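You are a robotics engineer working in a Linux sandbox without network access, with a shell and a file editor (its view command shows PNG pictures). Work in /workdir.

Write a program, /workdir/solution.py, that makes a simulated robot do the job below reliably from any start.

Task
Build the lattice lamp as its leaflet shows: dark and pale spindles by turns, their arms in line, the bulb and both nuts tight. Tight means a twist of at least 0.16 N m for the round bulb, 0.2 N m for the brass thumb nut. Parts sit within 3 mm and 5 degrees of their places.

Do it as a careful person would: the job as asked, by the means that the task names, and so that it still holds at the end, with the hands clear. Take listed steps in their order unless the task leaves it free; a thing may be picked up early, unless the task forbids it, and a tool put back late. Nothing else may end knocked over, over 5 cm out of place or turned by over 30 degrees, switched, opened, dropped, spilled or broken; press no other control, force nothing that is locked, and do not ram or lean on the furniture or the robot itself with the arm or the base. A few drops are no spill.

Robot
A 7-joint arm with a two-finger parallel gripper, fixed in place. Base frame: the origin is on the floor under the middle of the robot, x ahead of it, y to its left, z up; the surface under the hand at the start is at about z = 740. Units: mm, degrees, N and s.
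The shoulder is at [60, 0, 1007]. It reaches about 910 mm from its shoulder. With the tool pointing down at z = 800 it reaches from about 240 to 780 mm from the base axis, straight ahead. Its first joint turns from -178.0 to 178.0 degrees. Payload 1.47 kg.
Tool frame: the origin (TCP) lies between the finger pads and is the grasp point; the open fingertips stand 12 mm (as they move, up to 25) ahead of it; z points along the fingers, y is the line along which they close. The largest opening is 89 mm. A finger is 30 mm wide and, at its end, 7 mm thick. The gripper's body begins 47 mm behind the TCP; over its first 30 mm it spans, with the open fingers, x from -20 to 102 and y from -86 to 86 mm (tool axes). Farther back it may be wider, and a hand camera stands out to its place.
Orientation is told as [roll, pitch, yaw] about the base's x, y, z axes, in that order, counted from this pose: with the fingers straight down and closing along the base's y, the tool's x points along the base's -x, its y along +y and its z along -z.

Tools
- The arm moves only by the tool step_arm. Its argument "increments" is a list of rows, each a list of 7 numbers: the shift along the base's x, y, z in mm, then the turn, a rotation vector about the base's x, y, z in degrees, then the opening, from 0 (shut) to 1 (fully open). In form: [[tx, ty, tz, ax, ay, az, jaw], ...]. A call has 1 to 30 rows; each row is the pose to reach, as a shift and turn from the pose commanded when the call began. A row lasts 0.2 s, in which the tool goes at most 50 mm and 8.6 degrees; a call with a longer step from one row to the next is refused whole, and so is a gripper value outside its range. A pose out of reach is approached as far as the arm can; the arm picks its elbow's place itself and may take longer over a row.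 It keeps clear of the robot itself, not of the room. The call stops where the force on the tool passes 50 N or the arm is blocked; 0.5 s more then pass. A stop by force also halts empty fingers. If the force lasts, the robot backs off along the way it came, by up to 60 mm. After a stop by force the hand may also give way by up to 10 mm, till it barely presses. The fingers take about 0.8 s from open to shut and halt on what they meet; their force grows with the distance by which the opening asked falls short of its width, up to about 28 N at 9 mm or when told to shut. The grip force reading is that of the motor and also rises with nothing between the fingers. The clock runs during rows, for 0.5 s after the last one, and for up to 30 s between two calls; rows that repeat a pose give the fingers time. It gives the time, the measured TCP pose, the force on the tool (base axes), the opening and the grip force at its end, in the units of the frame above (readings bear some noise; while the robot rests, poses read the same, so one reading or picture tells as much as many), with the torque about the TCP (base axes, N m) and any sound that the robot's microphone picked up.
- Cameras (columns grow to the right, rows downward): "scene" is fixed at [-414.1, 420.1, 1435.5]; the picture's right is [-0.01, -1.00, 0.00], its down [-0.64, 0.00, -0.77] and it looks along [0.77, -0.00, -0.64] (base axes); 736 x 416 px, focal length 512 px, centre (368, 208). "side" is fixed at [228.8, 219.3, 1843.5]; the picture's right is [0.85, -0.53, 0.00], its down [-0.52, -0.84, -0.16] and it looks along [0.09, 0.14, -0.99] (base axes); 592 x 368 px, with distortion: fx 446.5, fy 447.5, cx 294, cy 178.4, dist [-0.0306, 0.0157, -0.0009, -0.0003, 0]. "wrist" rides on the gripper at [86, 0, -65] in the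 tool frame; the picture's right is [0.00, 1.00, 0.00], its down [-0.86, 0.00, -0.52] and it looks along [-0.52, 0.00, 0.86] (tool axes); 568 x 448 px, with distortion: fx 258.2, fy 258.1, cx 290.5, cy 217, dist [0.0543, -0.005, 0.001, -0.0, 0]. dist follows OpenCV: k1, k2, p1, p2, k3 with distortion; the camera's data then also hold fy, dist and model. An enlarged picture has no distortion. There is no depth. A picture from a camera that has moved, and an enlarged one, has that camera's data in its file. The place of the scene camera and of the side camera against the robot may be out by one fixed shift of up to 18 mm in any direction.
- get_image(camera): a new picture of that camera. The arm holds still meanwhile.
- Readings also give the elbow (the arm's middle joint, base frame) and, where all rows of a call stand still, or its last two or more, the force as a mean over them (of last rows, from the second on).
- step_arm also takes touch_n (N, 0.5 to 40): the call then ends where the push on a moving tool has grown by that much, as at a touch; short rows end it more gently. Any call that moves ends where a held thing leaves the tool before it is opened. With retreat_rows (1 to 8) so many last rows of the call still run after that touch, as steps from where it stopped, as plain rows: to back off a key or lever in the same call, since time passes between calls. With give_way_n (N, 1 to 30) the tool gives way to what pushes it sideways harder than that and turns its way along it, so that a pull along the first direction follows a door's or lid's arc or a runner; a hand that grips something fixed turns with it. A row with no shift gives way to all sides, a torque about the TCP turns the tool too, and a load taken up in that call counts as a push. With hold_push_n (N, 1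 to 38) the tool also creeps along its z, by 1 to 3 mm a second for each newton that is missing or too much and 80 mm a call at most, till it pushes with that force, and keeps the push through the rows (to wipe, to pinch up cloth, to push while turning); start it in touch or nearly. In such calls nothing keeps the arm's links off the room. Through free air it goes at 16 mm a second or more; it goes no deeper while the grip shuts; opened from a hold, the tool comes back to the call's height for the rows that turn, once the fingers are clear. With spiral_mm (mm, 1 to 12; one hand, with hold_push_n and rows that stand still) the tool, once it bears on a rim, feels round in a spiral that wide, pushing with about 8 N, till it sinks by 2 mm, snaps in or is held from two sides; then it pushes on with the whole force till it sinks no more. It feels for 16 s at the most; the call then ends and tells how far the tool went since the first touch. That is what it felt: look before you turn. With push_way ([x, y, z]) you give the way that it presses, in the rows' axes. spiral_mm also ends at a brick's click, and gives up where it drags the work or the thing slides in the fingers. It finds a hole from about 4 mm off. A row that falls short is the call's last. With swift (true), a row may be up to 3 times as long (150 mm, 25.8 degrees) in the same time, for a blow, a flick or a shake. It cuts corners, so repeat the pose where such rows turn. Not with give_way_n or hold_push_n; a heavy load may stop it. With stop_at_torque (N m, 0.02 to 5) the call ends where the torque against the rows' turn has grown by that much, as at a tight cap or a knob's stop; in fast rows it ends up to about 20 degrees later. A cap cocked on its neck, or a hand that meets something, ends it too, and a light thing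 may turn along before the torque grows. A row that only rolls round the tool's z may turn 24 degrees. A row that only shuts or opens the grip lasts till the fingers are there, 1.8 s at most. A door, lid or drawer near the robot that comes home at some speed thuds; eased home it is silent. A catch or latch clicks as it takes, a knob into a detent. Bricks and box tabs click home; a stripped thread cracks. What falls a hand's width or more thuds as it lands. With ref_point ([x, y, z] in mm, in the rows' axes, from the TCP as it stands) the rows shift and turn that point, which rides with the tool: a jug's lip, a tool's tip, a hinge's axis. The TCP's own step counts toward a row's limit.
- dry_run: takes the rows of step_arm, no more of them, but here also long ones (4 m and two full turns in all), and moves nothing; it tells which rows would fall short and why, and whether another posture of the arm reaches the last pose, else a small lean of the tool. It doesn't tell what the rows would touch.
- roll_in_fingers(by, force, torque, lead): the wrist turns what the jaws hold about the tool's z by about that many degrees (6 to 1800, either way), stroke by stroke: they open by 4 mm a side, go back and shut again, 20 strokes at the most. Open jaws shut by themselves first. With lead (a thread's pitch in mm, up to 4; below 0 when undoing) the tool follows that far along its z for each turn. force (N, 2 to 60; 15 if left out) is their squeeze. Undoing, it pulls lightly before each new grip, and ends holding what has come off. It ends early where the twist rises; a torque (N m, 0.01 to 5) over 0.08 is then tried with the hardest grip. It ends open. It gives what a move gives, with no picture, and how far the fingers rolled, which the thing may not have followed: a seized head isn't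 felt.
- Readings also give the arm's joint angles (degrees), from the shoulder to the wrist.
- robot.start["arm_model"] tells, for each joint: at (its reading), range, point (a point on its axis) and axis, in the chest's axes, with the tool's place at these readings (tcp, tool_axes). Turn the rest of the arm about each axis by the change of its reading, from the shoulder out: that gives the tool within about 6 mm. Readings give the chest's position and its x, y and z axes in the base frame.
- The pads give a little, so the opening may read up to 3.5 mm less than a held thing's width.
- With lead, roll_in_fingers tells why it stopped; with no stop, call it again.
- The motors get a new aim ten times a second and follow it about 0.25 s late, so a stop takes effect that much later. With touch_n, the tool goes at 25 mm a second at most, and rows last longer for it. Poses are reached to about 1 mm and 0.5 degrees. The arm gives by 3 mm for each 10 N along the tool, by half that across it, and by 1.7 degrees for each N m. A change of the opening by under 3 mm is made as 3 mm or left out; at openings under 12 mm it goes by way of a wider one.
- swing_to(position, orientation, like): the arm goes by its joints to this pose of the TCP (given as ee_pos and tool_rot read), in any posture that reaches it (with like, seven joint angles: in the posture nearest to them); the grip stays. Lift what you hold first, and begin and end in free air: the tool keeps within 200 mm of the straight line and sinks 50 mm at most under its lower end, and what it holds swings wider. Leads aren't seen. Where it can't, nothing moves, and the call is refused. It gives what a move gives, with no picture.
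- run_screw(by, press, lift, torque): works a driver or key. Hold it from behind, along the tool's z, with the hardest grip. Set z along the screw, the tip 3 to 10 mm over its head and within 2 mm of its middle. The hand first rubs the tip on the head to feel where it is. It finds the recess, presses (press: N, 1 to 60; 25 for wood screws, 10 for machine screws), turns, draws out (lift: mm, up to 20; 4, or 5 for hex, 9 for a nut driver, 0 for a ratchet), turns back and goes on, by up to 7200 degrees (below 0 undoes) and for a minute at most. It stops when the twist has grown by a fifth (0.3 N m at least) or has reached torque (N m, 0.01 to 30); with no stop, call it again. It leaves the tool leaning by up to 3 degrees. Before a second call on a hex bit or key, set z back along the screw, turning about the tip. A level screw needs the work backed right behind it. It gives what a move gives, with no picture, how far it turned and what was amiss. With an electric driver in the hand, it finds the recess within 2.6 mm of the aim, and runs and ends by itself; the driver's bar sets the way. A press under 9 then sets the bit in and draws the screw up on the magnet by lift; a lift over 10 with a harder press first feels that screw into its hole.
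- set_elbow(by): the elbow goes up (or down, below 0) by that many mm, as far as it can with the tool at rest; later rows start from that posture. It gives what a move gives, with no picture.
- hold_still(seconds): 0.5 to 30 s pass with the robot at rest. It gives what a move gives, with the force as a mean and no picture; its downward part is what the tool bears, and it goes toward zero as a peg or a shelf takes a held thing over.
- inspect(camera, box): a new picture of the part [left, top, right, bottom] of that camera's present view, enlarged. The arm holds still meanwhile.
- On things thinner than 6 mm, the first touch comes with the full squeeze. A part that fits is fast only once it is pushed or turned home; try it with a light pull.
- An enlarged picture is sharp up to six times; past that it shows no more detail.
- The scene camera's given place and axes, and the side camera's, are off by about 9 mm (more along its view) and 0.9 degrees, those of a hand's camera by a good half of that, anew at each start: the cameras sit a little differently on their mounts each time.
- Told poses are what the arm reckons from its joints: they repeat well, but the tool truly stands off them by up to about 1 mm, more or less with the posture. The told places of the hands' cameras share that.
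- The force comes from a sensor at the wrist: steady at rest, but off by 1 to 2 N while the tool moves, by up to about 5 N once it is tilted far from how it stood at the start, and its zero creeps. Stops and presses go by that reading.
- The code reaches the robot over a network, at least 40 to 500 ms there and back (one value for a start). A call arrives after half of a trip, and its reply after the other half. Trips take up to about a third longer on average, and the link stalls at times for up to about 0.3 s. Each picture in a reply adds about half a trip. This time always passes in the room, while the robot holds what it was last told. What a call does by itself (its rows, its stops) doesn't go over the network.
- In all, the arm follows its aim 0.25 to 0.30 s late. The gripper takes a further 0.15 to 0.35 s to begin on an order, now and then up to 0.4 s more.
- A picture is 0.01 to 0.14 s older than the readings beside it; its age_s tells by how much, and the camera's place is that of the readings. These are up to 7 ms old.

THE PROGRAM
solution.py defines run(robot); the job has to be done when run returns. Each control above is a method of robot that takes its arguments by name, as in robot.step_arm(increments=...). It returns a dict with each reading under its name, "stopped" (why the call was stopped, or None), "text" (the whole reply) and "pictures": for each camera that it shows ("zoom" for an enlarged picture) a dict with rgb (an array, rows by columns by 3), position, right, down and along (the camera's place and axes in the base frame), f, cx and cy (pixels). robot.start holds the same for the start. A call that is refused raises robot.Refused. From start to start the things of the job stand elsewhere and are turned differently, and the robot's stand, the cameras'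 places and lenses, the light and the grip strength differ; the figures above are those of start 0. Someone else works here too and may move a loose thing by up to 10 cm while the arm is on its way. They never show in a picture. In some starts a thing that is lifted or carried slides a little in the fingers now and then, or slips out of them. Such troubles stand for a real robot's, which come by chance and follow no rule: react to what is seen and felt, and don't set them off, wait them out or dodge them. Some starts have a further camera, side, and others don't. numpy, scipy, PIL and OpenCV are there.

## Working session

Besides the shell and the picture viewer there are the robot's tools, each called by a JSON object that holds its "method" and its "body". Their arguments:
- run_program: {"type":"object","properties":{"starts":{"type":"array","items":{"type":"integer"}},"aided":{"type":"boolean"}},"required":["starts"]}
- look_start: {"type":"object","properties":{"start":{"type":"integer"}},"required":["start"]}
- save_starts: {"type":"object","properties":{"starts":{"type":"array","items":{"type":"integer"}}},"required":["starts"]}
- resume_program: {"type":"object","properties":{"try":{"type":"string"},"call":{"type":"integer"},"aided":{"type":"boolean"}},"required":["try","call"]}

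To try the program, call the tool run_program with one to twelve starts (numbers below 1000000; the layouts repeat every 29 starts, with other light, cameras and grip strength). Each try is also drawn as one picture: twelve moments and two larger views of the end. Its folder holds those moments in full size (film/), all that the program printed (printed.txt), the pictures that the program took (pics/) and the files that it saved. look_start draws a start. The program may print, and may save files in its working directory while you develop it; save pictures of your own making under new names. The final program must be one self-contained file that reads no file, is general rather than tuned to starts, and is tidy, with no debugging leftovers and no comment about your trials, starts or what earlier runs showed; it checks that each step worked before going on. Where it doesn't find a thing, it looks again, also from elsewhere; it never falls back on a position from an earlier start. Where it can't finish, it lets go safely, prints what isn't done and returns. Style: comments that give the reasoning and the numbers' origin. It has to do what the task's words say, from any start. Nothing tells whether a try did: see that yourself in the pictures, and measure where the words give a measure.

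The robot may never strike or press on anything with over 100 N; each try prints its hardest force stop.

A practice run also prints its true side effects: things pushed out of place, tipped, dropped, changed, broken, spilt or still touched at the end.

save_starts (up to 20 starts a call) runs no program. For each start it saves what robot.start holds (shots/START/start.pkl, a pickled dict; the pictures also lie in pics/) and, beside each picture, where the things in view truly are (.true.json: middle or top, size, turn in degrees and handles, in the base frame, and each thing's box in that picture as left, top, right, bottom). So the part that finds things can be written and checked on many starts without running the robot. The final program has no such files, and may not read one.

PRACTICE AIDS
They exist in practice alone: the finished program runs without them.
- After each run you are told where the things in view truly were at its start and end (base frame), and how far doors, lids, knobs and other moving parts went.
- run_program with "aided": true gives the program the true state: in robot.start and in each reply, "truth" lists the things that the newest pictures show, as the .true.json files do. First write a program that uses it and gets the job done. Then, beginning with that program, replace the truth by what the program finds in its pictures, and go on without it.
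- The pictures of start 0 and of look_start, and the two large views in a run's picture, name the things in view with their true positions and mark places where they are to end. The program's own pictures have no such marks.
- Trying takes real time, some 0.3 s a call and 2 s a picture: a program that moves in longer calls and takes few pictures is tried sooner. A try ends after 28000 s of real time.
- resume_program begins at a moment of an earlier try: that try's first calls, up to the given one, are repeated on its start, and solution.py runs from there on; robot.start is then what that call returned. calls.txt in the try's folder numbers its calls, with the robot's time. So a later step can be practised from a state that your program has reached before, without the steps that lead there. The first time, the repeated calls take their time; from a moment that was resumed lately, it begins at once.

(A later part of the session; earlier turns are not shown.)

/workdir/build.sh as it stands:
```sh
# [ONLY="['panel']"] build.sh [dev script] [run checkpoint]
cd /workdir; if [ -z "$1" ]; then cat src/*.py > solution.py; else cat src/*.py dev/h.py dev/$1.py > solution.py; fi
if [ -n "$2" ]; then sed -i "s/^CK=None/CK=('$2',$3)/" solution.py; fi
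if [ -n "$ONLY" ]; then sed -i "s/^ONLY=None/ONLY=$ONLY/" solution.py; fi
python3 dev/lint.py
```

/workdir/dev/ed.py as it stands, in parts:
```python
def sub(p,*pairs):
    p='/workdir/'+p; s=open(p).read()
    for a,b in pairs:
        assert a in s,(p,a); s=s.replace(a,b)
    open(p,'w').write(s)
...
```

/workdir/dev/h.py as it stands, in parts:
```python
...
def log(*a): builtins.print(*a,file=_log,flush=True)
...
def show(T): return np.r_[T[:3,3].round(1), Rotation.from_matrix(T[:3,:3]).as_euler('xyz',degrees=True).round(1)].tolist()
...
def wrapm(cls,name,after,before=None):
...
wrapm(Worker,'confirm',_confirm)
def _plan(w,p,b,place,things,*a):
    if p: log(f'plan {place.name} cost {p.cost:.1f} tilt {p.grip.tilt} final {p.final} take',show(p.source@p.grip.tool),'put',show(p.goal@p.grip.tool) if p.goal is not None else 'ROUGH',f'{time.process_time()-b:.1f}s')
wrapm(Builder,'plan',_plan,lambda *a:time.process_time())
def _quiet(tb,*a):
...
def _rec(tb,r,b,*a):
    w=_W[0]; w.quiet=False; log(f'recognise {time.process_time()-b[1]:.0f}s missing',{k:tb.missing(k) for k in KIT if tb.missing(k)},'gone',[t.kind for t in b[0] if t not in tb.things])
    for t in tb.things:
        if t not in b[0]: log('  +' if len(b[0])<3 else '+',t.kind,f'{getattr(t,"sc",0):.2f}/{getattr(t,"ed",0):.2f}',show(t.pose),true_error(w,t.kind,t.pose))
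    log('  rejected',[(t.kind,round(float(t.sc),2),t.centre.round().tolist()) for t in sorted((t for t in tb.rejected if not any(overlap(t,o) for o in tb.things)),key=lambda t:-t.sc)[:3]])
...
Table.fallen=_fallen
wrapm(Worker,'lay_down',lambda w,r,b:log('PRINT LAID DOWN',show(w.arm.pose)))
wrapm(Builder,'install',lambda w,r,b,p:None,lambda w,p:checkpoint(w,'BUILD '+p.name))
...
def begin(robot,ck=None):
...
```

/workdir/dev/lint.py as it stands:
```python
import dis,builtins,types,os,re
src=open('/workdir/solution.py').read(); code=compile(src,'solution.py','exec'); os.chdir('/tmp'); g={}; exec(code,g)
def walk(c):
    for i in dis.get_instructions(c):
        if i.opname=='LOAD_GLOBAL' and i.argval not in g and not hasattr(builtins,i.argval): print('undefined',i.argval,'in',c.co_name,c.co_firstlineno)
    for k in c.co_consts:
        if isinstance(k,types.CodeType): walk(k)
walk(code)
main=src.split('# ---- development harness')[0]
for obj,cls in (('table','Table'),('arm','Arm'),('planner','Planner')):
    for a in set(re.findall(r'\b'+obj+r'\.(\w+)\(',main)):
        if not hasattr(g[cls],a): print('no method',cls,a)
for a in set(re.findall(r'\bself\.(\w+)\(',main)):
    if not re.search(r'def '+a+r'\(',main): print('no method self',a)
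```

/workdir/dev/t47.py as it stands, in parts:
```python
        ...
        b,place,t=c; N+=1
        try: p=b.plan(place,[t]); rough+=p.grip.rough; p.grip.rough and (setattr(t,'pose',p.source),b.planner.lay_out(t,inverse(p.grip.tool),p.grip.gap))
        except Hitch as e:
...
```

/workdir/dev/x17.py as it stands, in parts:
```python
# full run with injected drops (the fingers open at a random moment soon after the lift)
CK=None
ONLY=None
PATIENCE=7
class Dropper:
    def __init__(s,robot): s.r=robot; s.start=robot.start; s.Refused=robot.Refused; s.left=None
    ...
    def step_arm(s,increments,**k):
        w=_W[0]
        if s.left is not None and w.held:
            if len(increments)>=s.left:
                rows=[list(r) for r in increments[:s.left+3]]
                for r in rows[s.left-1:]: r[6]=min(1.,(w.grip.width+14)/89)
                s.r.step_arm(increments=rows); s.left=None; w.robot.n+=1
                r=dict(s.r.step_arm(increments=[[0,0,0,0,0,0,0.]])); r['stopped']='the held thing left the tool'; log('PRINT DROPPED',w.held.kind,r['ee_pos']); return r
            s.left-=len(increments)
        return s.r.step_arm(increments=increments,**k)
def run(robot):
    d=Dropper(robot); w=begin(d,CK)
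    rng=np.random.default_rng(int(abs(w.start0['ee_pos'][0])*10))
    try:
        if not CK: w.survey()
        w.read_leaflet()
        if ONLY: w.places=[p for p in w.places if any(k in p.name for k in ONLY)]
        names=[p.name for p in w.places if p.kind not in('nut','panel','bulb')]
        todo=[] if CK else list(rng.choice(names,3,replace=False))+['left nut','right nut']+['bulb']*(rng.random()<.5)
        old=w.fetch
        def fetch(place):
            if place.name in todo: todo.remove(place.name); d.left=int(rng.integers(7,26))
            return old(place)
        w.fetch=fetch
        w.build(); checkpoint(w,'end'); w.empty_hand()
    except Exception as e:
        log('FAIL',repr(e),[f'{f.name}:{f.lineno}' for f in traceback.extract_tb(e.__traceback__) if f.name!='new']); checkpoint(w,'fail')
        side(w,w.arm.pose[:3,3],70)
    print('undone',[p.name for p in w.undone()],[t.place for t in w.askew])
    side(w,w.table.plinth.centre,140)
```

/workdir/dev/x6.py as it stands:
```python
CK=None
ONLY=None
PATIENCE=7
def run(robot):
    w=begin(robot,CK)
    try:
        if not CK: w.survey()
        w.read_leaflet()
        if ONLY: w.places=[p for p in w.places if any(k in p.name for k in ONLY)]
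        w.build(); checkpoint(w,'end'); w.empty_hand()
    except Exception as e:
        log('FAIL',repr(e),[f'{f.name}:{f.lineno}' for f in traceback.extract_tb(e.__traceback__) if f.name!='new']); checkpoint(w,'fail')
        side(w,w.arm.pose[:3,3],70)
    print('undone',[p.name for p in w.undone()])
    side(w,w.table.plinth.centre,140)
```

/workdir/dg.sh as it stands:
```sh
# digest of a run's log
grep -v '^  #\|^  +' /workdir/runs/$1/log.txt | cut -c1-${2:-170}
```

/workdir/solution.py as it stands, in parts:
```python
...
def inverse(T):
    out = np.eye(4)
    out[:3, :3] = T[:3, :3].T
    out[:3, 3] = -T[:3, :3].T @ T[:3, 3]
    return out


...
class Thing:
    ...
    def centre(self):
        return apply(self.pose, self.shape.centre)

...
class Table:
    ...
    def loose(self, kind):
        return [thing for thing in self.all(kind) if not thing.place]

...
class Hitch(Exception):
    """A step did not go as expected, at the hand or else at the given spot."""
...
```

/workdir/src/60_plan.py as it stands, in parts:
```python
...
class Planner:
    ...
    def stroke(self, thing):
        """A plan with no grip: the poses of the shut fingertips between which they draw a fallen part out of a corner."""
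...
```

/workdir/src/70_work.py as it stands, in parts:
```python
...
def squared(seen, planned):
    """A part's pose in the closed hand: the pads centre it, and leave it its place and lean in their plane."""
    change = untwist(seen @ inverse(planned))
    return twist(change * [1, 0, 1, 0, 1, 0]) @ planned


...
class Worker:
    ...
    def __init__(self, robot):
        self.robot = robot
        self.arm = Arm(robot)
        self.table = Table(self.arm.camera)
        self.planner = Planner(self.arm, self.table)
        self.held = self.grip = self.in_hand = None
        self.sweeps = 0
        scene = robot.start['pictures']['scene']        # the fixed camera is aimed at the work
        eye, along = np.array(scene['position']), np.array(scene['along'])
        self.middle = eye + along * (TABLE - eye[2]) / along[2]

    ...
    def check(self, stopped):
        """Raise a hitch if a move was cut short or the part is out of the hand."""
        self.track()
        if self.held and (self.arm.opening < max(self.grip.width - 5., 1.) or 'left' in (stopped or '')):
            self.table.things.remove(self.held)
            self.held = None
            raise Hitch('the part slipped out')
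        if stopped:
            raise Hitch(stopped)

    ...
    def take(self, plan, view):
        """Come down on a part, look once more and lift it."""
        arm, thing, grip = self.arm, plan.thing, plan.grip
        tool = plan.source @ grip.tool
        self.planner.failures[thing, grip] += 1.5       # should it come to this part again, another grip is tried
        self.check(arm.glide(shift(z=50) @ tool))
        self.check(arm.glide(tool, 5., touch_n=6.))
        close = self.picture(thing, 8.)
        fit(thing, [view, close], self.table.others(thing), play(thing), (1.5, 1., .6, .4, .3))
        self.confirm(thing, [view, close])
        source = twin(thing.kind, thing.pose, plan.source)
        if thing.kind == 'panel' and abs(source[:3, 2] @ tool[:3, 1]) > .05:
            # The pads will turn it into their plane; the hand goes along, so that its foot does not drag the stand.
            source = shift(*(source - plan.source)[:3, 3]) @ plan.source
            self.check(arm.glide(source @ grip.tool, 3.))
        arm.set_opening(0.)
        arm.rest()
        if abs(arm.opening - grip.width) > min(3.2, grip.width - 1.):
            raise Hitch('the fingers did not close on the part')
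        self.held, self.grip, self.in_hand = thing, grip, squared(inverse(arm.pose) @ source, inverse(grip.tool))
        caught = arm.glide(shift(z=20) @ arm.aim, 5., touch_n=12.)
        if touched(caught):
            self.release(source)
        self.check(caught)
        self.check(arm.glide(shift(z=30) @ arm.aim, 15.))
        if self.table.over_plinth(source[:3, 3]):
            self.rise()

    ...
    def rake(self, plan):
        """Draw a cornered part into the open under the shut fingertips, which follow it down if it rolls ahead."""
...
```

```bash
cd /workdir && bash dg.sh 043_start10 200 | sed -n '/BUILD lower spindle 2/,/BUILD lower spindle 3/p' | cut -c1-200 | head -36; echo; bash dg.sh 043_start4 200 | grep -B9 -A14 "PRINT upper right post: the part is not seen" | grep -v "^TRUTH"; bash dg.sh 043_start4 200 | grep -B8 -A6 "fingers did not" | grep -v "^TRUTH"
```

```text
CHECKPOINT 298 BUILD lower spindle 2 t 576.2
plan lower spindle 2 cost 2.8 tilt 0 final True take [670.0, 32.5, 795.1, 180.0, -0.0, 107.7] put [580.8, 337.8, 828.5, 180.0, 0.1, -137.3] 0.5s
look 304 pale spindle 0.91/500 [-0.1, 0.2, 0.3, -0.0, -0.1, -0.3] TRUE [0.1, -0.7, -0.5] tilt 0 vs 0.1 yaw -0.4
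plan lower spindle 2 cost 0.2 tilt 0 final True take [669.9, 32.7, 795.5, 179.9, 0.0, 107.4] put [580.8, 337.8, 828.5, 180.0, 0.1, -137.3] 0.0s
take 308 0.84/1069 [-0.1, 0.1, 0.4, -0.1, -0.1, -0.1] TRUE [0.2, -0.9, 49.1] tilt 0 vs 0.2 yaw -0.2 w 18.0
in hand 318 0.48/462 0.48/462 0.76/449 0.76/449 0.76/449 [0.2, 0.3, -2.4, -0.0, 0.0, -0.0] ACCEPTED TRUE [0.6, 0.4, -3.5] tilt 0 vs 0.2 yaw 0.2
refit plinth 0.74/200 [-0.2, -0.0, -0.0, 0.0, -0.0, 0.1]
lowered [-0.2, 0.2, 0.3] calls 4
judge 327 lower spindle 2 False 0.82/500 [-1.4, -1.2, 2.0, 0.5, -0.3, 0.1] TRUE [1.8, 1.5, -2.5] tilt 0 vs 0.7 yaw 0.2
PRINT lower spindle 2: the part is not seen to sit right
CHECKPOINT 327 RECOVER lower spindle 2 t 624.0
TRUTH [(' plinth', [583.0, 282.0, 845.0], 0), ('spindle', [501.0, 264.0, 813.0], 0), ('spindle', [607.0, 362.0, 813.0], 0), ('spindle', [489.0, 537.0, 780.0], 0), ('spindle', [581.0, 338.0, 813.0], 0)
refit plinth 0.67/3092 [-0.2, 0.3, -0.1, 0.0, 0.0, -0.0]
judge 345 lower spindle 5 True 0.65/852 [0.3, -0.1, 0.0, -0.2, 0.0, -1.4] TRUE [-0.4, -0.8, -0.1] tilt 0 vs 0.0 yaw 0.7
judge 345 lower spindle 1 True 0.63/842 [0.3, 0.2, -0.2, -0.1, -0.1, 0.2] TRUE [-0.3, -0.7, -0.2] tilt 0 vs 0.2 yaw 0.1
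judge 345 lower right post True 0.71/656 [-0.3, 0.2, 0.3, 0.0, 0.2, -0.0] TRUE [-0.1, -0.2, -0.4] tilt 0 vs 0.2
judge 345 lower left post True 0.72/636 [-0.2, 0.3, 0.3, -0.0, -0.0, -0.0] TRUE [0.4, -0.9, -0.8] tilt 0 vs 0.2
judge 345 lower spindle 2 True 0.68/875 [0.2, 0.0, -0.1, 0.1, 0.1, 0.2] TRUE [0.2, -0.1, -0.2] tilt 0 vs 0.2 yaw 0.1
recognise 0s missing {} gone []
  rejected []
CHECKPOINT 366 BUILD lower spindle 3 t 695.3

CHECKPOINT 447 BUILD upper right post t 815.4
plan upper right post cost 4.1 tilt -60 final True take [473.7, 486.4, 772.2, 180.0, 30.0, -26.8] put [556.4, 116.3, 917.0, -179.9, -60.0, -88.2] 0.1s
look 453 post 0.91/624 [0.4, -0.5, 0.2, 0.0, 0.0, -0.1] TRUE [-1.0, -0.1, -0.8] tilt 90 vs 90.0
plan upper right post cost 1.7 tilt -60 final True take [474.1, 485.9, 772.3, 180.0, 30.0, -26.9] put [556.4, 116.3, 917.0, -179.9, -60.0, -88.2] 0.1s
take 457 0.90/1103 [-0.3, 0.1, -0.2, 0.0, 0.0, 0.0] TRUE [-0.8, 0.8, 50.4] tilt 90 vs 90.0 w 24.0
in hand 465 0.93/473 0.93/473 0.94/477 0.90/462 0.93/473 [0.0, 0.0, 0.0, 0.0, 0.0, 0.0]  TRUE [-0.3, 0.5, -0.6] tilt 0 vs 0.2
refit plinth 0.70/36 [0.4, -0.5, 0.0, -0.0, -0.0, -0.0]
lowered [0.4, -0.2, 1.3] calls 5
judge 475 upper right post False 0.90/432 [-0.2, -0.7, 2.9, -1.5, 0.0, -0.0] TRUE [-0.2, 1.2, -2.3] tilt 0 vs 1.4
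PRINT upper right post: the part is not seen to sit right
CHECKPOINT 475 RECOVER upper right post t 856.8
refit plinth 0.67/2533 [-0.2, 0.3, 0.2, -0.1, 0.1, 0.0]
judge 493 upper left post True 0.71/783 [-0.2, 0.1, 0.2, 0.1, 0.1, -0.0] TRUE [0.0, -0.1, 0.1] tilt 0 vs 0.2
judge 493 upper right post True 0.69/772 [-0.1, -0.7, 0.2, -0.0, -0.3, -0.0] TRUE [-0.3, 0.7, 0.1] tilt 0 vs 0.3
recognise 0s missing {} gone []
  rejected []
CHECKPOINT 513 BUILD upper spindle 5 t 921.3
plan upper spindle 5 cost 0.6 tilt 0 final True take [638.4, -27.7, 801.0, -180.0, 0.0, -25.0] put [534.8, 117.2, 915.7, 180.0, 0.0, -43.2] 0.1s
look 518 pale spindle 0.89/506 [0.6, -0.3, 0.1, 0.0, 0.0, 0.8] TRUE [-0.9, 0.1, -0.0] tilt 0 vs 0.1 yaw -0.8
plan upper spindle 5 cost -1.9 tilt 0 final True take [639.0, -28.1, 801.0, -180.0, 0.0, -24.2] put [534.8, 117.2, 915.7, 180.0, 0.0, -43.2] 0.0s
take 522 0.86/1078 [0.0, 0.0, 0.2, 0.0, 0.1, -0.1] TRUE [-0.0, 1.1, 49.8] tilt 0 vs 0.1 yaw 0.3 w 18.0
in hand 532 0.71/339 0.71/339 0.71/339 0.72/339 0.71/339 [0.0, -0.0, 0.0, -0.0, -0.0, -0.0]  TRUE [-0.7, 0.3, 0.2] tilt 0 vs 0.3 yaw -0.2
refit middle rail 0.60/25 [0.4, 0.4, 0.0, -0.0, 0.0, 0.0]
recognise 12s missing {} gone []
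+ pale spindle 0.25/-0.64 [649.9, 2.6, 748.8, -90.0, 1.8, -118.3] TRUE [-0.2, 0.3, 0.2] tilt 90 vs 90.0 yaw 0.3
  rejected [('pale spindle', 0.03, [702.0, -25.0, 760.0]), ('pale spindle', 0.02, [701.0, -25.0, 762.0]), ('pale spindle', 0.02, [929.0, 60.0, 780.0])]
CHECKPOINT 641 BUILD upper spindle 3 t 1112.7
plan upper spindle 3 cost 0.6 tilt 90 final False take [659.3, -3.1, 769.7, -178.2, 0.0, -28.3] put ROUGH 0.6s
look 646 pale spindle 0.81/660 [0.1, -0.1, 0.1, -1.3, 0.7, -0.2] TRUE [-0.2, 0.5, 0.2] tilt 90 vs 90.0 yaw 0.5
plan upper spindle 3 cost -1.9 tilt 90 final False take [659.6, -2.8, 769.8, -179.7, 0.0, -28.5] put ROUGH 0.1s
take 650 0.52/1273 [0.0, -0.0, 0.1, 0.0, -0.0, -0.0] TRUE [-67.2, 38.5, 0.1] tilt 90 vs 90.0 yaw -1.5 w 10.0
PRINT upper spindle 3: the fingers did not close on the part
CHECKPOINT 652 RECOVER upper spindle 3 t 1141.1
recognise 14s missing {} gone []
+ pale spindle 0.28/0.65 [652.6, 1.5, 748.7, 90.0, 0.3, -120.0] TRUE [0.1, 0.5, 0.3] tilt 90 vs 90.0 yaw -0.0
  rejected [('pale spindle', 0.02, [600.0, 31.0, 780.0]), ('pale spindle', 0.01, [567.0, 129.0, 802.0]), ('pale spindle', 0.01, [616.0, 20.0, 780.0])]
CHECKPOINT 674 BUILD upper spindle 3 t 1175.2
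```

```bash
cd /workdir && cat > /tmp/e5.py <<'EOF'
exec(open('dev/ed.py').read())
sub('src/70_work.py',("        self.held = self.grip = self.in_hand = None\n","        self.held = self.grip = self.in_hand = self.width = None\n"),
("self.arm.opening < max(self.grip.width - 5., 1.)","self.arm.opening < max(self.width - 5., 1.)"),
('''        if abs(arm.opening - grip.width) > min(3.2, grip.width - 1.):
            raise Hitch('the fingers did not close on the part')
        self.held, self.grip, self.in_hand = thing, grip, squared(inverse(arm.pose) @ source, inverse(grip.tool))
''','''        if not (6. if grip.rough else max(grip.width - 3.2, 1.)) < arm.opening < grip.width + 3.2:
            raise Hitch('the fingers did not close on the part')
        self.held, self.grip, self.width = thing, grip, arm.opening
        self.in_hand = squared(inverse(arm.pose) @ source, inverse(grip.tool))
'''))
sub('dev/h.py',("def _plan(w,p,b,place,things,*a):\n    if p: log(","def _plan(w,p,b,place,things,*a):\n    if p and not p.grip: log(f'plan {place.name} STROKE cost {p.cost:.1f}',show(p.source),(p.goal-p.source)[:3,3].round().tolist())\n    elif p: log("),
("wrapm(Worker,'lay_down'","wrapm(Worker,'rake',lambda w,r,b,p:log('PRINT RAKED',p.thing.kind,p.thing.centre.round().tolist(),'lean',round(p.thing.lean),'by',(p.goal-p.source)[:3,3].round().tolist()))\nwrapm(Worker,'lay_down'"),
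("log('  +' if len(b[0])<3 else '+',t.kind,f'{getattr(t,\"sc\",0):.2f}/{getattr(t,\"ed\",0):.2f}',show(t.pose)","log('  +' if len(b[0])<3 else '+',t.kind,f'{getattr(t,\"sc\",0):.2f}/{getattr(t,\"ed\",0):.2f}',t.centre.round().tolist(),'lean',round(t.lean)"))
s=open('dev/x17.py').read()
s=s.replace("# full run with injected drops","# x17 + one forced rake on each dropped part; resumes with CK if robot.start is not at time 0").replace("PATIENCE=7\n","")
s=s.replace("    d=Dropper(robot); w=begin(d,CK)","    global CK\n    if robot.start['time']<5: CK=None\n    d=Dropper(robot); w=begin(d,CK); d.known=None")
s=s.replace("s.left=None; w.robot.n+=1","s.left=None; w.robot.n+=1; s.known=list(w.table.things)")
s=s.replace("        def fetch(place):\n","""        def fetch(place):
            new=[t for t in w.table.loose(place.kind) if d.known is not None and t not in d.known]; d.known=None
            if new and 'rail' not in place.kind:
                p=w.planner.stroke(new[0])
                if np.isfinite(p.cost): log('FORCED STROKE',round(p.cost,1),show(p.source)); w.rake(p)
""")
s=s.replace("names=[p.name for p in w.places if p.kind not in('nut','panel','bulb')]","names=[p.name for p in w.places if p.kind not in('nut','panel','bulb','top rail')]").replace("rng.choice(names,3,replace=False))+['left nut','right nut']","rng.choice(names,2,replace=False))+['right nut']")
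open('dev/x18.py','w').write(s)
EOF
python3 /tmp/e5.py; sed -i '/^PATIENCE=7/d' dev/x6.py dev/x17.py; bash build.sh x18 043_start14 1038; grep -n "^CK" solution.py; (timeout 550 python3 dev/t47.py spindle 40 1 > /tmp/mc_s.txt 2>&1 & timeout 550 python3 dev/t47.py nut 40 1 > /tmp/mc_n.txt 2>&1; wait); tail -3 /tmp/mc_s.txt /tmp/mc_n.txt
```

```text
2661:CK=('043_start14',1038)
tail: option used in invalid context -- 3
```

```bash
cd /workdir && sed -i 's/rough+=p.grip.rough; p.grip.rough and/rough+=bool(p.grip and p.grip.rough); p.grip or print("stroke",round(p.cost,1)); p.grip and p.grip.rough and/' dev/t47.py; (timeout 550 python3 dev/t47.py spindle 60 1 > /tmp/mc_s.txt 2>&1 & timeout 550 python3 dev/t47.py nut 60 1 > /tmp/mc_n.txt 2>&1; wait); cat /tmp/mc_s.txt /tmp/mc_n.txt
```

```text
0 of 60 rough 17
stroke 10.0
stroke 1.2
stroke 1.7
stroke 1.5
stroke 1.0
stroke 0.4
0 of 60 rough 16
```

```bash
cd /workdir; wc -l src/*.py; cat build.sh; cat dev/x18.py
```

```text
   230 src/10_shapes.py
   100 src/20_models.py
   323 src/30_vision.py
   426 src/40_search.py
   148 src/45_grips.py
   181 src/50_arm.py
   299 src/60_plan.py
   383 src/70_work.py
   424 src/80_build.py
  2514 total
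# [ONLY="['panel']"] build.sh [dev script] [run checkpoint]
cd /workdir; if [ -z "$1" ]; then cat src/*.py > solution.py; else cat src/*.py dev/h.py dev/$1.py > solution.py; fi
if [ -n "$2" ]; then sed -i "s/^CK=None/CK=('$2',$3)/" solution.py; fi
if [ -n "$ONLY" ]; then sed -i "s/^ONLY=None/ONLY=$ONLY/" solution.py; fi
python3 dev/lint.py
# x17 + one forced rake on each dropped part; resumes with CK if robot.start is not at time 0 (the fingers open at a random moment soon after the lift)
CK=None
ONLY=None
class Dropper:
    def __init__(s,robot): s.r=robot; s.start=robot.start; s.Refused=robot.Refused; s.left=None
    def __getattr__(s,name): return getattr(s.r,name)
    def step_arm(s,increments,**k):
        w=_W[0]
        if s.left is not None and w.held:
            if len(increments)>=s.left:
                rows=[list(r) for r in increments[:s.left+3]]
                for r in rows[s.left-1:]: r[6]=min(1.,(w.grip.width+14)/89)
                s.r.step_arm(increments=rows); s.left=None; w.robot.n+=1; s.known=list(w.table.things)
                r=dict(s.r.step_arm(increments=[[0,0,0,0,0,0,0.]])); r['stopped']='the held thing left the tool'; log('PRINT DROPPED',w.held.kind,r['ee_pos']); return r
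            s.left-=len(increments)
        return s.r.step_arm(increments=increments,**k)
def run(robot):
    global CK
    if robot.start['time']<5: CK=None
    d=Dropper(robot); w=begin(d,CK); d.known=None
    rng=np.random.default_rng(int(abs(w.start0['ee_pos'][0])*10))
    try:
        if not CK: w.survey()
        w.read_leaflet()
        if ONLY: w.places=[p for p in w.places if any(k in p.name for k in ONLY)]
        names=[p.name for p in w.places if p.kind not in('nut','panel','bulb','top rail')]
        todo=[] if CK else list(rng.choice(names,2,replace=False))+['right nut']+['bulb']*(rng.random()<.5)
        old=w.fetch
        def fetch(place):
            new=[t for t in w.table.loose(place.kind) if d.known is not None and t not in d.known]; d.known=None
            if new and 'rail' not in place.kind:
                p=w.planner.stroke(new[0])
                if np.isfinite(p.cost): log('FORCED STROKE',round(p.cost,1),show(p.source)); w.rake(p)
            if place.name in todo: todo.remove(place.name); d.left=int(rng.integers(7,26))
            return old(place)
        w.fetch=fetch
        w.build(); checkpoint(w,'end'); w.empty_hand()
    except Exception as e:
        log('FAIL',repr(e),[f'{f.name}:{f.lineno}' for f in traceback.extract_tb(e.__traceback__) if f.name!='new']); checkpoint(w,'fail')
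        side(w,w.arm.pose[:3,3],70)
    print('undone',[p.name for p in w.undone()],[t.place for t in w.askew])
    side(w,w.table.plinth.centre,140)
```

```bash
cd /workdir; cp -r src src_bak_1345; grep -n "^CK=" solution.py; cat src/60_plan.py
```

```text
2661:CK=('043_start14',1038)


# ---------------------------------------------------------------------------
# Choosing grips and ways.
# ---------------------------------------------------------------------------
class Hitch(Exception):
    """A step did not go as expected, at the hand or else at the given spot."""

    def __init__(self, text, spot=None):
        super().__init__(text)
        self.spot = spot


REGRASP = 4.    # the cost of standing a part up and taking it anew
CEILING = TABLE + 440.      # from here the held panel clears the finished lamp
Plan = collections.namedtuple('Plan', 'cost thing grip source goal base final')
Way = collections.namedtuple('Way', 'cost legs')


class Planner:
    """Rates tool poses by the arm's reach and the hand's room."""

    def __init__(self, arm, table):
        self.arm, self.table = arm, table
        self.failures = collections.Counter()       # added costs of the grips that went wrong on a thing

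    def costs(self, relief, tools, gap, rise):
        """For tool poses that are come to from so far above."""
        cost = np.maximum(self.arm.strain(tools), self.arm.strain(shift(z=rise) @ tools))
        fingers, body = hand_points(round(gap) - 2)
        wrist, forearm = self.arm.posture(tools)[:2]
        ball = np.vstack([circle(70., -20., 25.)[0], circle(45., -60., 25.)[0]])
        at_wrist = np.tile(np.eye(4), (len(tools), 1, 1))
        at_wrist[:, :3, 3] = wrist
        for poses, points, weight in ((tools, fingers, .5), (tools, body, 1.5), (at_wrist, ball, 1.5)):
            open_ = np.isfinite(cost)
            cost[open_] += weight * relief.crowding(poses[open_], points)
        return cost

    def turning(self, tools):
        """Of poses that are much alike, the one with the least turn from the hand's present pose wins."""
        return .06 * (3 - (tools[..., :3, :3] * self.arm.pose[:3, :3]).sum(axis=(-1, -2)))

    def rate(self, relief, kind, pose, options, rise, skews=(0.,)):
        """For each grip its least cost on a part at this pose, and the part's pose as the grip would have it.

        That is one of its symmetric poses, or one that is a little skew: the pads square a loose part."""
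        pivots = [shift(*grip.point) if kind == 'panel' else grip.tool @ shift(z=fingertip(grip.width)) for grip in options]
        holds = np.array([[pivot @ turn('x', skew) @ inverse(pivot) @ grip.tool for skew in skews]
                          for grip, pivot in zip(options, pivots)])
        tools = ((pose @ symmetries(kind))[:, None] @ holds[:, None]).reshape(len(options), -1, 4, 4)
        cost = self.costs(relief, tools.reshape(-1, 4, 4), max(grip.gap for grip in options), rise)
        cost = cost.reshape(len(options), -1) + np.where(tools[..., 2, 2] < -.2, 0., np.inf)
        cost += .5 * (np.degrees(np.arccos(np.clip(-tools[..., 2, 2], -1, 1))) / 50.) ** 2
        cost += self.turning(tools) + np.resize(np.abs(skews) / 2., cost.shape[1])
        return cost.min(axis=1), np.array([T[k] @ inverse(grip.tool) for T, k, grip in zip(tools, cost.argmin(axis=1), options)])

    def easiest(self, tools, gap, ends=None):
        """The index of the best one among these poses of the empty hand, if any has room.

        At their ends, where given, only the hand's body needs room: the fingers may reach in under a rail."""
        relief, tools = Relief(self.table.things), np.array(tools)
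        cost = self.costs(relief, tools, gap, 0.) + self.turning(tools)
        if ends:
            cost += relief.crowding(ends, hand_points(0)[1]) + self.arm.strain(np.array(ends))
        return cost.argmin() if np.isfinite(cost.min()) else None

    def has_room(self, thing, tool, gap):
        relief = Relief(self.table.others(thing))
        return all(relief.room([tool], points)[0] > 0 for points in hand_points(round(gap) - 4))

    def detour(self, thing, spot):
        """The arm works best at 470 mm from its first joint."""
        return abs(np.linalg.norm((spot - self.arm.shoulder)[:2]) - 470) + .3 * np.linalg.norm(spot - thing.centre)

    def open_spots(self, thing, relief, radius):
        """Points of the table that are bare for so far round and away from its edge."""
        spots = grid(700., 35.) + [*self.arm.shoulder[:2], TABLE]
        spots = spots[self.table.on_top(spots) > thing.shape.radius + 40]
        disc = np.vstack([circle(r, 9., 12.)[0] for r in spaced(0., radius, 12.)])
        return list(spots[relief.room([shift(*p) for p in spots], disc) >= 15])

    def stations(self, thing, relief, bare=False):
        """Places where a part can be stood up and taken anew, each with a cost, its base and a list of poses."""
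        table, holes = self.table, []
        if 'spindle' in thing.kind:
            holes = [(rack, apply(rack.pose, [x, 0, 20 - TENON])) for rack in table.all('rack') for x in RACK_HOLES]
        elif thing.kind == 'bulb':
            holes = [(holder, apply(holder.pose, [0, 0, HOLDER_FLOOR])) for holder in table.all('holder')]
        elif thing.kind == 'panel' and not bare:
            return [(0., stand, [stand.pose @ shift(z=STAND_FLOOR)]) for stand in table.all('stand')]
        holes = [(base, p) for base, p in holes if not bare
                 and all(other.shape.distance(apply(inverse(other.pose), p + 18 * UP)) > 12 for other in table.others(thing, base))]
        spots = [(None, p) for p in self.open_spots(thing, relief, min(thing.shape.solids[0].half[0], 25.) + 25)]

        def fitting(base, p):
            if thing.kind == 'bulb' and not base:
                return [shift(*p) @ attitude for attitude in resting('bulb')[1][::2]]
            if thing.kind == 'nut' and thing.lean > 45:
                # The fingers can't turn a lying nut upright on the table; within 50 degrees of that it falls onto its foot.
                lean = 36. if thing.lean < 110 else 85.
                return [shift(*p + 13. * np.sin(np.radians(lean)) * UP) @ turn('z', yaw) @ turn('y', lean)
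                        for yaw in range(0, 360, 30)]
            turns = range(0, 180, 15) if len(symmetries(thing.kind)) < 24 else (0,)
            poses = np.array([shift(*p) @ turn('z', yaw) for yaw in turns])
            if thing.shape.radius > 100:
                poses = poses[relief.room(shift(z=9.) @ poses, thing.shape.skin) >= 15]
            return list(poses)

        # On the bare table a spindle stands on a tenon 7 mm across and the bulb only lies, so holes go first.
        found = []
        for extra, places in ((0., holes), (4. * thing.kind.endswith(('spindle', 'bulb')), spots)):
            stations = ((extra, base, fitting(base, p)) for base, p in sorted(places, key=lambda place: self.detour(thing, place[1])))
            found += itertools.islice((station for station in stations if station[2]), 3)
        return found

    def plan(self, thing, goal, base, rise, begun=None):
        """The best way to get the thing to the goal: at once, or else first to a station.

        A grip that is begun is kept against what one step of margin can cost."""
        relief = Relief(self.table.others(thing))
        options = grips(thing.kind)
        own = np.array([grip.cost + self.failures[thing, grip] - 2.5 * (grip is begun) for grip in options])
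        # A panel far out is only reached by a hand that leans across it.  That tips its stand, so it is held inexactly.
        skews = np.arange(-30., 31., 5.) if thing.kind == 'panel' else (0., 5., -5.)
        take, sources = self.rate(relief, thing.kind, thing.pose, options, 50., skews)
        tipped = (thing.kind == 'panel') & (sources[:, 2, 2] < np.cos(np.radians(5.)))
        put, goals = np.full(len(options), np.inf), np.zeros_like(sources)
        final = np.flatnonzero([grip.final for grip in options])
        put[final], goals[final] = self.rate(relief, thing.kind, goal, [options[k] for k in final], rise)
        direct = np.where(tipped, np.inf, own + take + put)
        k = direct.argmin()
        best = Plan(direct[k], thing, options[k], sources[k], goals[k], base, True)
        first, second = (np.argsort(own + cost)[:count] for cost, count in ((take, 10), (put, 4)))
        least = REGRASP + (own + take).min() + (own + put).min()
        for extra, station, poses in self.stations(thing, relief, thing.kind == 'panel') if least < best.cost else ():
            for pose in poses if least + extra < best.cost else ():
                via, places = self.rate(relief, thing.kind, pose, [options[k] for k in np.r_[first, second]], 50.)
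                down, on = (own + take)[first] + via[:len(first)], (own + put)[second] + via[len(first):]
                onward = (own + put).min() if thing.kind == 'nut' and thing.lean > 45 else on.min()
                cost, k = REGRASP + extra + down.min() + onward, first[down.argmin()]
                if cost < best.cost:
                    best = Plan(cost, thing, options[k], sources[k], places[down.argmin()], station, False)
        return best

    def rescue(self, thing, relief, begun=None):
        """The best way to lift a fallen part out of a corner and lay it in the open."""
        best = Plan(np.inf, thing, *[None] * 4, False)
        for options in rough_grips(thing.kind):
            cost, sources = self.rate(relief, thing.kind, thing.pose, options, 50.)
            cost += [grip.cost + self.failures[thing, grip] - 2.5 * (grip is begun) for grip in options]
            k = cost.argmin()
            best = best._replace(cost=cost[k], grip=options[k], source=sources[k]) if cost[k] < best.cost else best
        return best

    def stroke(self, thing):
        """A plan with no grip: the poses of the shut fingertips between which they draw a fallen part out of a corner."""
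        best = Plan(np.inf, thing, *[None] * 4, False)
        if thing.upright and thing.pose[2, 3] > TABLE + 3.:     # it stands in something
            return best
        others, skin, fingers = self.table.others(thing), apply(thing.pose, thing.shape.skin), hand_points(0)[0]
        leans = [turn('z', side) @ turn('y', lean) @ hand_pose((0, 0, 0), heading)
                 for side in range(0, 360, 30) for lean in (10, 25, 40, 55) for heading in range(0, 360, 45)]
        leans = np.array([shift(*-min(apply(T, fingers[fingers[:, 2] > fingertip(0.) - 1.]), key=lambda p: p[2])) @ T for T in leans])
        tops = [max(skin[np.linalg.norm((skin - mark)[:, :2], axis=1) < 4.], key=lambda p: p[2])
                for mark in apply(thing.pose, np.outer([1., .5, 1.5], thing.shape.centre))]
        relief, tools = Relief(others), np.vstack([shift(*top) @ leans for top in tops])
        start = self.costs(relief, tools, 2., 30.) + 2 * (1 + tools[:, 2, 2]) + (np.arange(len(tools)) >= len(leans))
        tools, start = tools[start.argsort()[:100]], np.sort(start)[:100]
        for way in np.vstack([circle(30., 0., 12.)[0], circle(50., 0., 20.)[0]]):
            path = skin + np.linspace(0, 1, 5)[1:, None, None] * way
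            blocked = sum((other.shape.distance(apply(inverse(other.pose), path.reshape(-1, 3))) < -1.).mean() for other in others
                          if np.linalg.norm(other.centre - thing.centre) < other.shape.radius + thing.shape.radius + 50.)
            cost = start + 40. * blocked + sum(self.costs(relief, shift(*share * way) @ tools, 2., 30.) for share in (.5, 1.)) / 2
            there = Thing(thing.kind, shift(*way) @ thing.pose)
            if cost.min() < best.cost and self.table.on_top(there.centre[None]) > 40.:
                cost += min(self.rescue(there, relief).cost, 10.)
                if cost.min() < best.cost:
                    best = best._replace(cost=cost.min(), source=tools[cost.argmin()], goal=shift(*way) @ tools[cost.argmin()])
        return best

    def lay_out(self, thing, in_hand, gap):
        """A tool pose for laying the held part on the open table, where it has room to roll; the hand may lean less than now."""
        relief, tool = Relief(self.table.others(thing)), thing.pose @ inverse(in_hand)
        righting = np.r_[0, 0, 0, unit(np.cross(tool[:3, 2], -UP)) * np.radians(angle_between(tool[:3, 2], -UP))]
        lowest = np.vstack([apply(in_hand, thing.shape.skin), hand_points(round(gap))[0] + [0, 0, 2.5]])     # the tips stay clear
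        tools, shares = [], np.repeat([0., .3, .6, 1.], 12)
        for share, yaw in zip(shares, itertools.cycle(range(0, 360, 30))):
            T = turn('z', yaw) @ twist(share * righting) @ shift(*-thing.centre) @ tool
            tools.append(shift(z=-apply(T, lowest)[:, 2].min()) @ T)
        for radius in thing.shape.radius + np.array([55., 35., 15.]):
            for spot in sorted(self.open_spots(thing, relief, radius), key=lambda spot: self.detour(thing, spot))[:12]:
                there = shift(*spot) @ tools
                cost = self.costs(relief, shift(z=8.) @ there, gap, 50.) + self.turning(there) + shares
                if cost.min() < 6.:
                    return there[cost.argmin()]
        raise Hitch('there is no room to lay the part down')

    def aside(self, thing, grip):
        """The best way to stand the held part down."""
        relief, plans = Relief(self.table.others(thing)), []
        for extra, station, poses in self.stations(thing, relief):
            for pose in poses:
                cost, goal = self.rate(relief, thing.kind, pose, [grip], 50.)
                plans.append(Plan(extra + cost[0], thing, grip, None, goal[0], station, False))
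        return min(plans, key=lambda plan: plan.cost, default=None)

    def footing(self, panel, holds):
        """A pose on the bare table in which the panel can be held by each of these grips."""
        relief = Relief(self.table.others(panel))
        poses = np.array([pose @ flip for _, _, station in self.stations(panel, relief, True)
                          for pose in station for flip in symmetries('panel')])
        cost = sum(self.costs(relief, poses @ grip.tool, grip.gap, 50.) for grip in holds)
        return poses[(cost + self.turning(poses @ holds[0].tool)).argmin()]

    def vantages(self, spot, distance, count):
        """Tool poses from which the camera looks down at a spot on a slant, from sides far apart."""
        sides = np.arange(0., 360., 15.)
        eyes = [shift(*spot) @ turn('z', side) @ turn('y', slant) @ shift(z=distance) @ turn('x', 180.) @ turn('z', roll)
                for side in sides for slant in (45., 35.) for roll in range(0, 360, 30)]
        tools = np.array(eyes) @ inverse(self.arm.camera.mount)
        cost = self.costs(Relief(self.table.things), tools, FULL_OPENING, 0.) + 2 * (1 + tools[:, 2, 2])
        cost += np.maximum(self.arm.shoulder[0] - 100. - tools[:, 0, 3], 0.) / 20.      # behind itself the robot may block the arm
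        cost, tools = cost.reshape(len(sides), -1), tools.reshape(len(sides), -1, 4, 4)
        chosen, least = [], cost.min(axis=1)
        while len(chosen) < count and np.isfinite(least.min()):
            chosen.append(least.argmin())
            apart = np.abs(wrap(sides - sides[chosen[-1]]))
            least = least + np.where(apart < 20, np.inf, 60. / np.maximum(apart, 1.))
        outward = bearing(spot - self.arm.shoulder)
        return [tools[k, cost[k].argmin()] for k in sorted(chosen, key=lambda k: (sides[k] - outward) % 360)]

    def within_reach(self, poses):
        """The poses, drawn toward the first joint where they are too far out."""
        poses = np.array(poses)
        for _ in range(80):
            far = self.arm.posture(poses)[2] > SPAN
            poses[far, :2, 3] -= 3. * unit(poses[far, :2, 3] - self.arm.shoulder[:2])
        return list(poses)

    def way(self, target, held=None):
        """Legs from here to the target; each lists its poses, and whether the way to them is narrow."""
        arm, relief = self.arm, Relief(self.table.others(held))
        points = np.vstack(hand_points(round(arm.opening)))
        if held:
            points = np.vstack([points, thinned(apply(inverse(arm.pose) @ held.pose, held.shape.skin), 4.)])

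        def at(height, pose):
            return pose if height is None else shift(z=height - pose[2, 3]) @ pose

        def rated(start, *legs):
            legs = [self.within_reach(leg) for leg in legs[:-1]] + [self.within_reach(legs[-1])[:-1] + legs[-1][-1:]]
            poses = [start] + sum(legs, [])
            rows = [np.minimum(relief.crowding(arm.line(p, q, 11.), points), 6.) for p, q in zip(poses, poses[1:])]
            narrow = (row.max() > 1. for row in rows)
            return Way(sum((row + 2. * row ** 3).sum() for row in rows), [list(zip(leg, narrow)) for leg in legs])

        def overhead(end):
            """Up, round the first joint and down; a longer way clears any small part that may have been moved into it."""
            far = np.linalg.norm((end - arm.pose)[:2, 3]) > 60.
            floor = far * (TABLE + 100. - min((points @ T[2, :3]).min() for T in (arm.pose, end)))
            ways, level = [], max(arm.pose[2, 3], end[2, 3], floor)
            direct = [None] * bool(min(arm.pose[2, 3], end[2, 3]) > floor)
            for height in direct + list(np.arange(level, max(level + 1, CEILING), 20.)):
                a, b = at(height, arm.pose), at(height, end)
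                cost, legs = rated(arm.pose, arm.line(arm.pose, a), arm.arc(a, b), arm.line(b, end))
                ways.append(Way(cost + .1 * len(ways), legs))
                if cost < .1:
                    break
            return min(ways, key=lambda way: way.cost)

        def low():
            """The lower and slower a part is carried, the less far it bounces and rolls should it slip."""
            poses = np.array([arm.pose] + arm.arc(arm.pose, target, 20.))
            heights = TABLE + 100. - (points @ poses[:, 2, :3].T).min(axis=0)
            heights[[0, -1]] = np.maximum(heights, poses[:, 2, 3])[[0, -1]]
            for _ in range(20):
                heights += 15. * (relief.room(list(map(at, heights, poses)), points) < relief.MARGINS[-1])
            apart = np.abs(np.subtract.outer(*[np.arange(len(poses))] * 2))
            poses = list(map(at, (heights - 30. * np.maximum(apart - 1, 0)).max(axis=1), poses))
            return rated(arm.pose, arm.line(arm.pose, poses[0]), poses[1:], arm.line(poses[-1], target))

        best = overhead(target)
        if held and held.kind != 'panel' and np.linalg.norm((target - arm.pose)[:2, 3]) > 60.:
            way = low()
            best = way if way.cost < best.cost + 2. else best
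        if best.cost < 12. or arm.posture(at(CEILING, target))[2] < SPAN:
            return best.legs
        # The arm can't reach high enough to come straight down, and is least exact when stretched out.
        # So a level stretch from one side is tried.
        best = best._replace(cost=best.cost + 5.)
        gates = [at(height, target @ turn('z', angle) @ shift(230.) @ turn('z', -angle))
                 for height in np.arange(target[2, 3], CEILING, 30.) for angle in range(0, 360, 30)]
        endings = [(rated(gate, arm.line(gate, at(gate[2, 3], target)), arm.line(at(gate[2, 3], target), target)), gate)
                   for gate in gates if arm.posture(gate)[2] < SPAN]
        for ending, gate in sorted(endings, key=lambda pair: pair[0].cost)[:3]:
            approach = overhead(gate)
            best = min(best, Way(approach.cost + ending.cost, approach.legs + ending.legs), key=lambda way: way.cost)
        return best.legs
```

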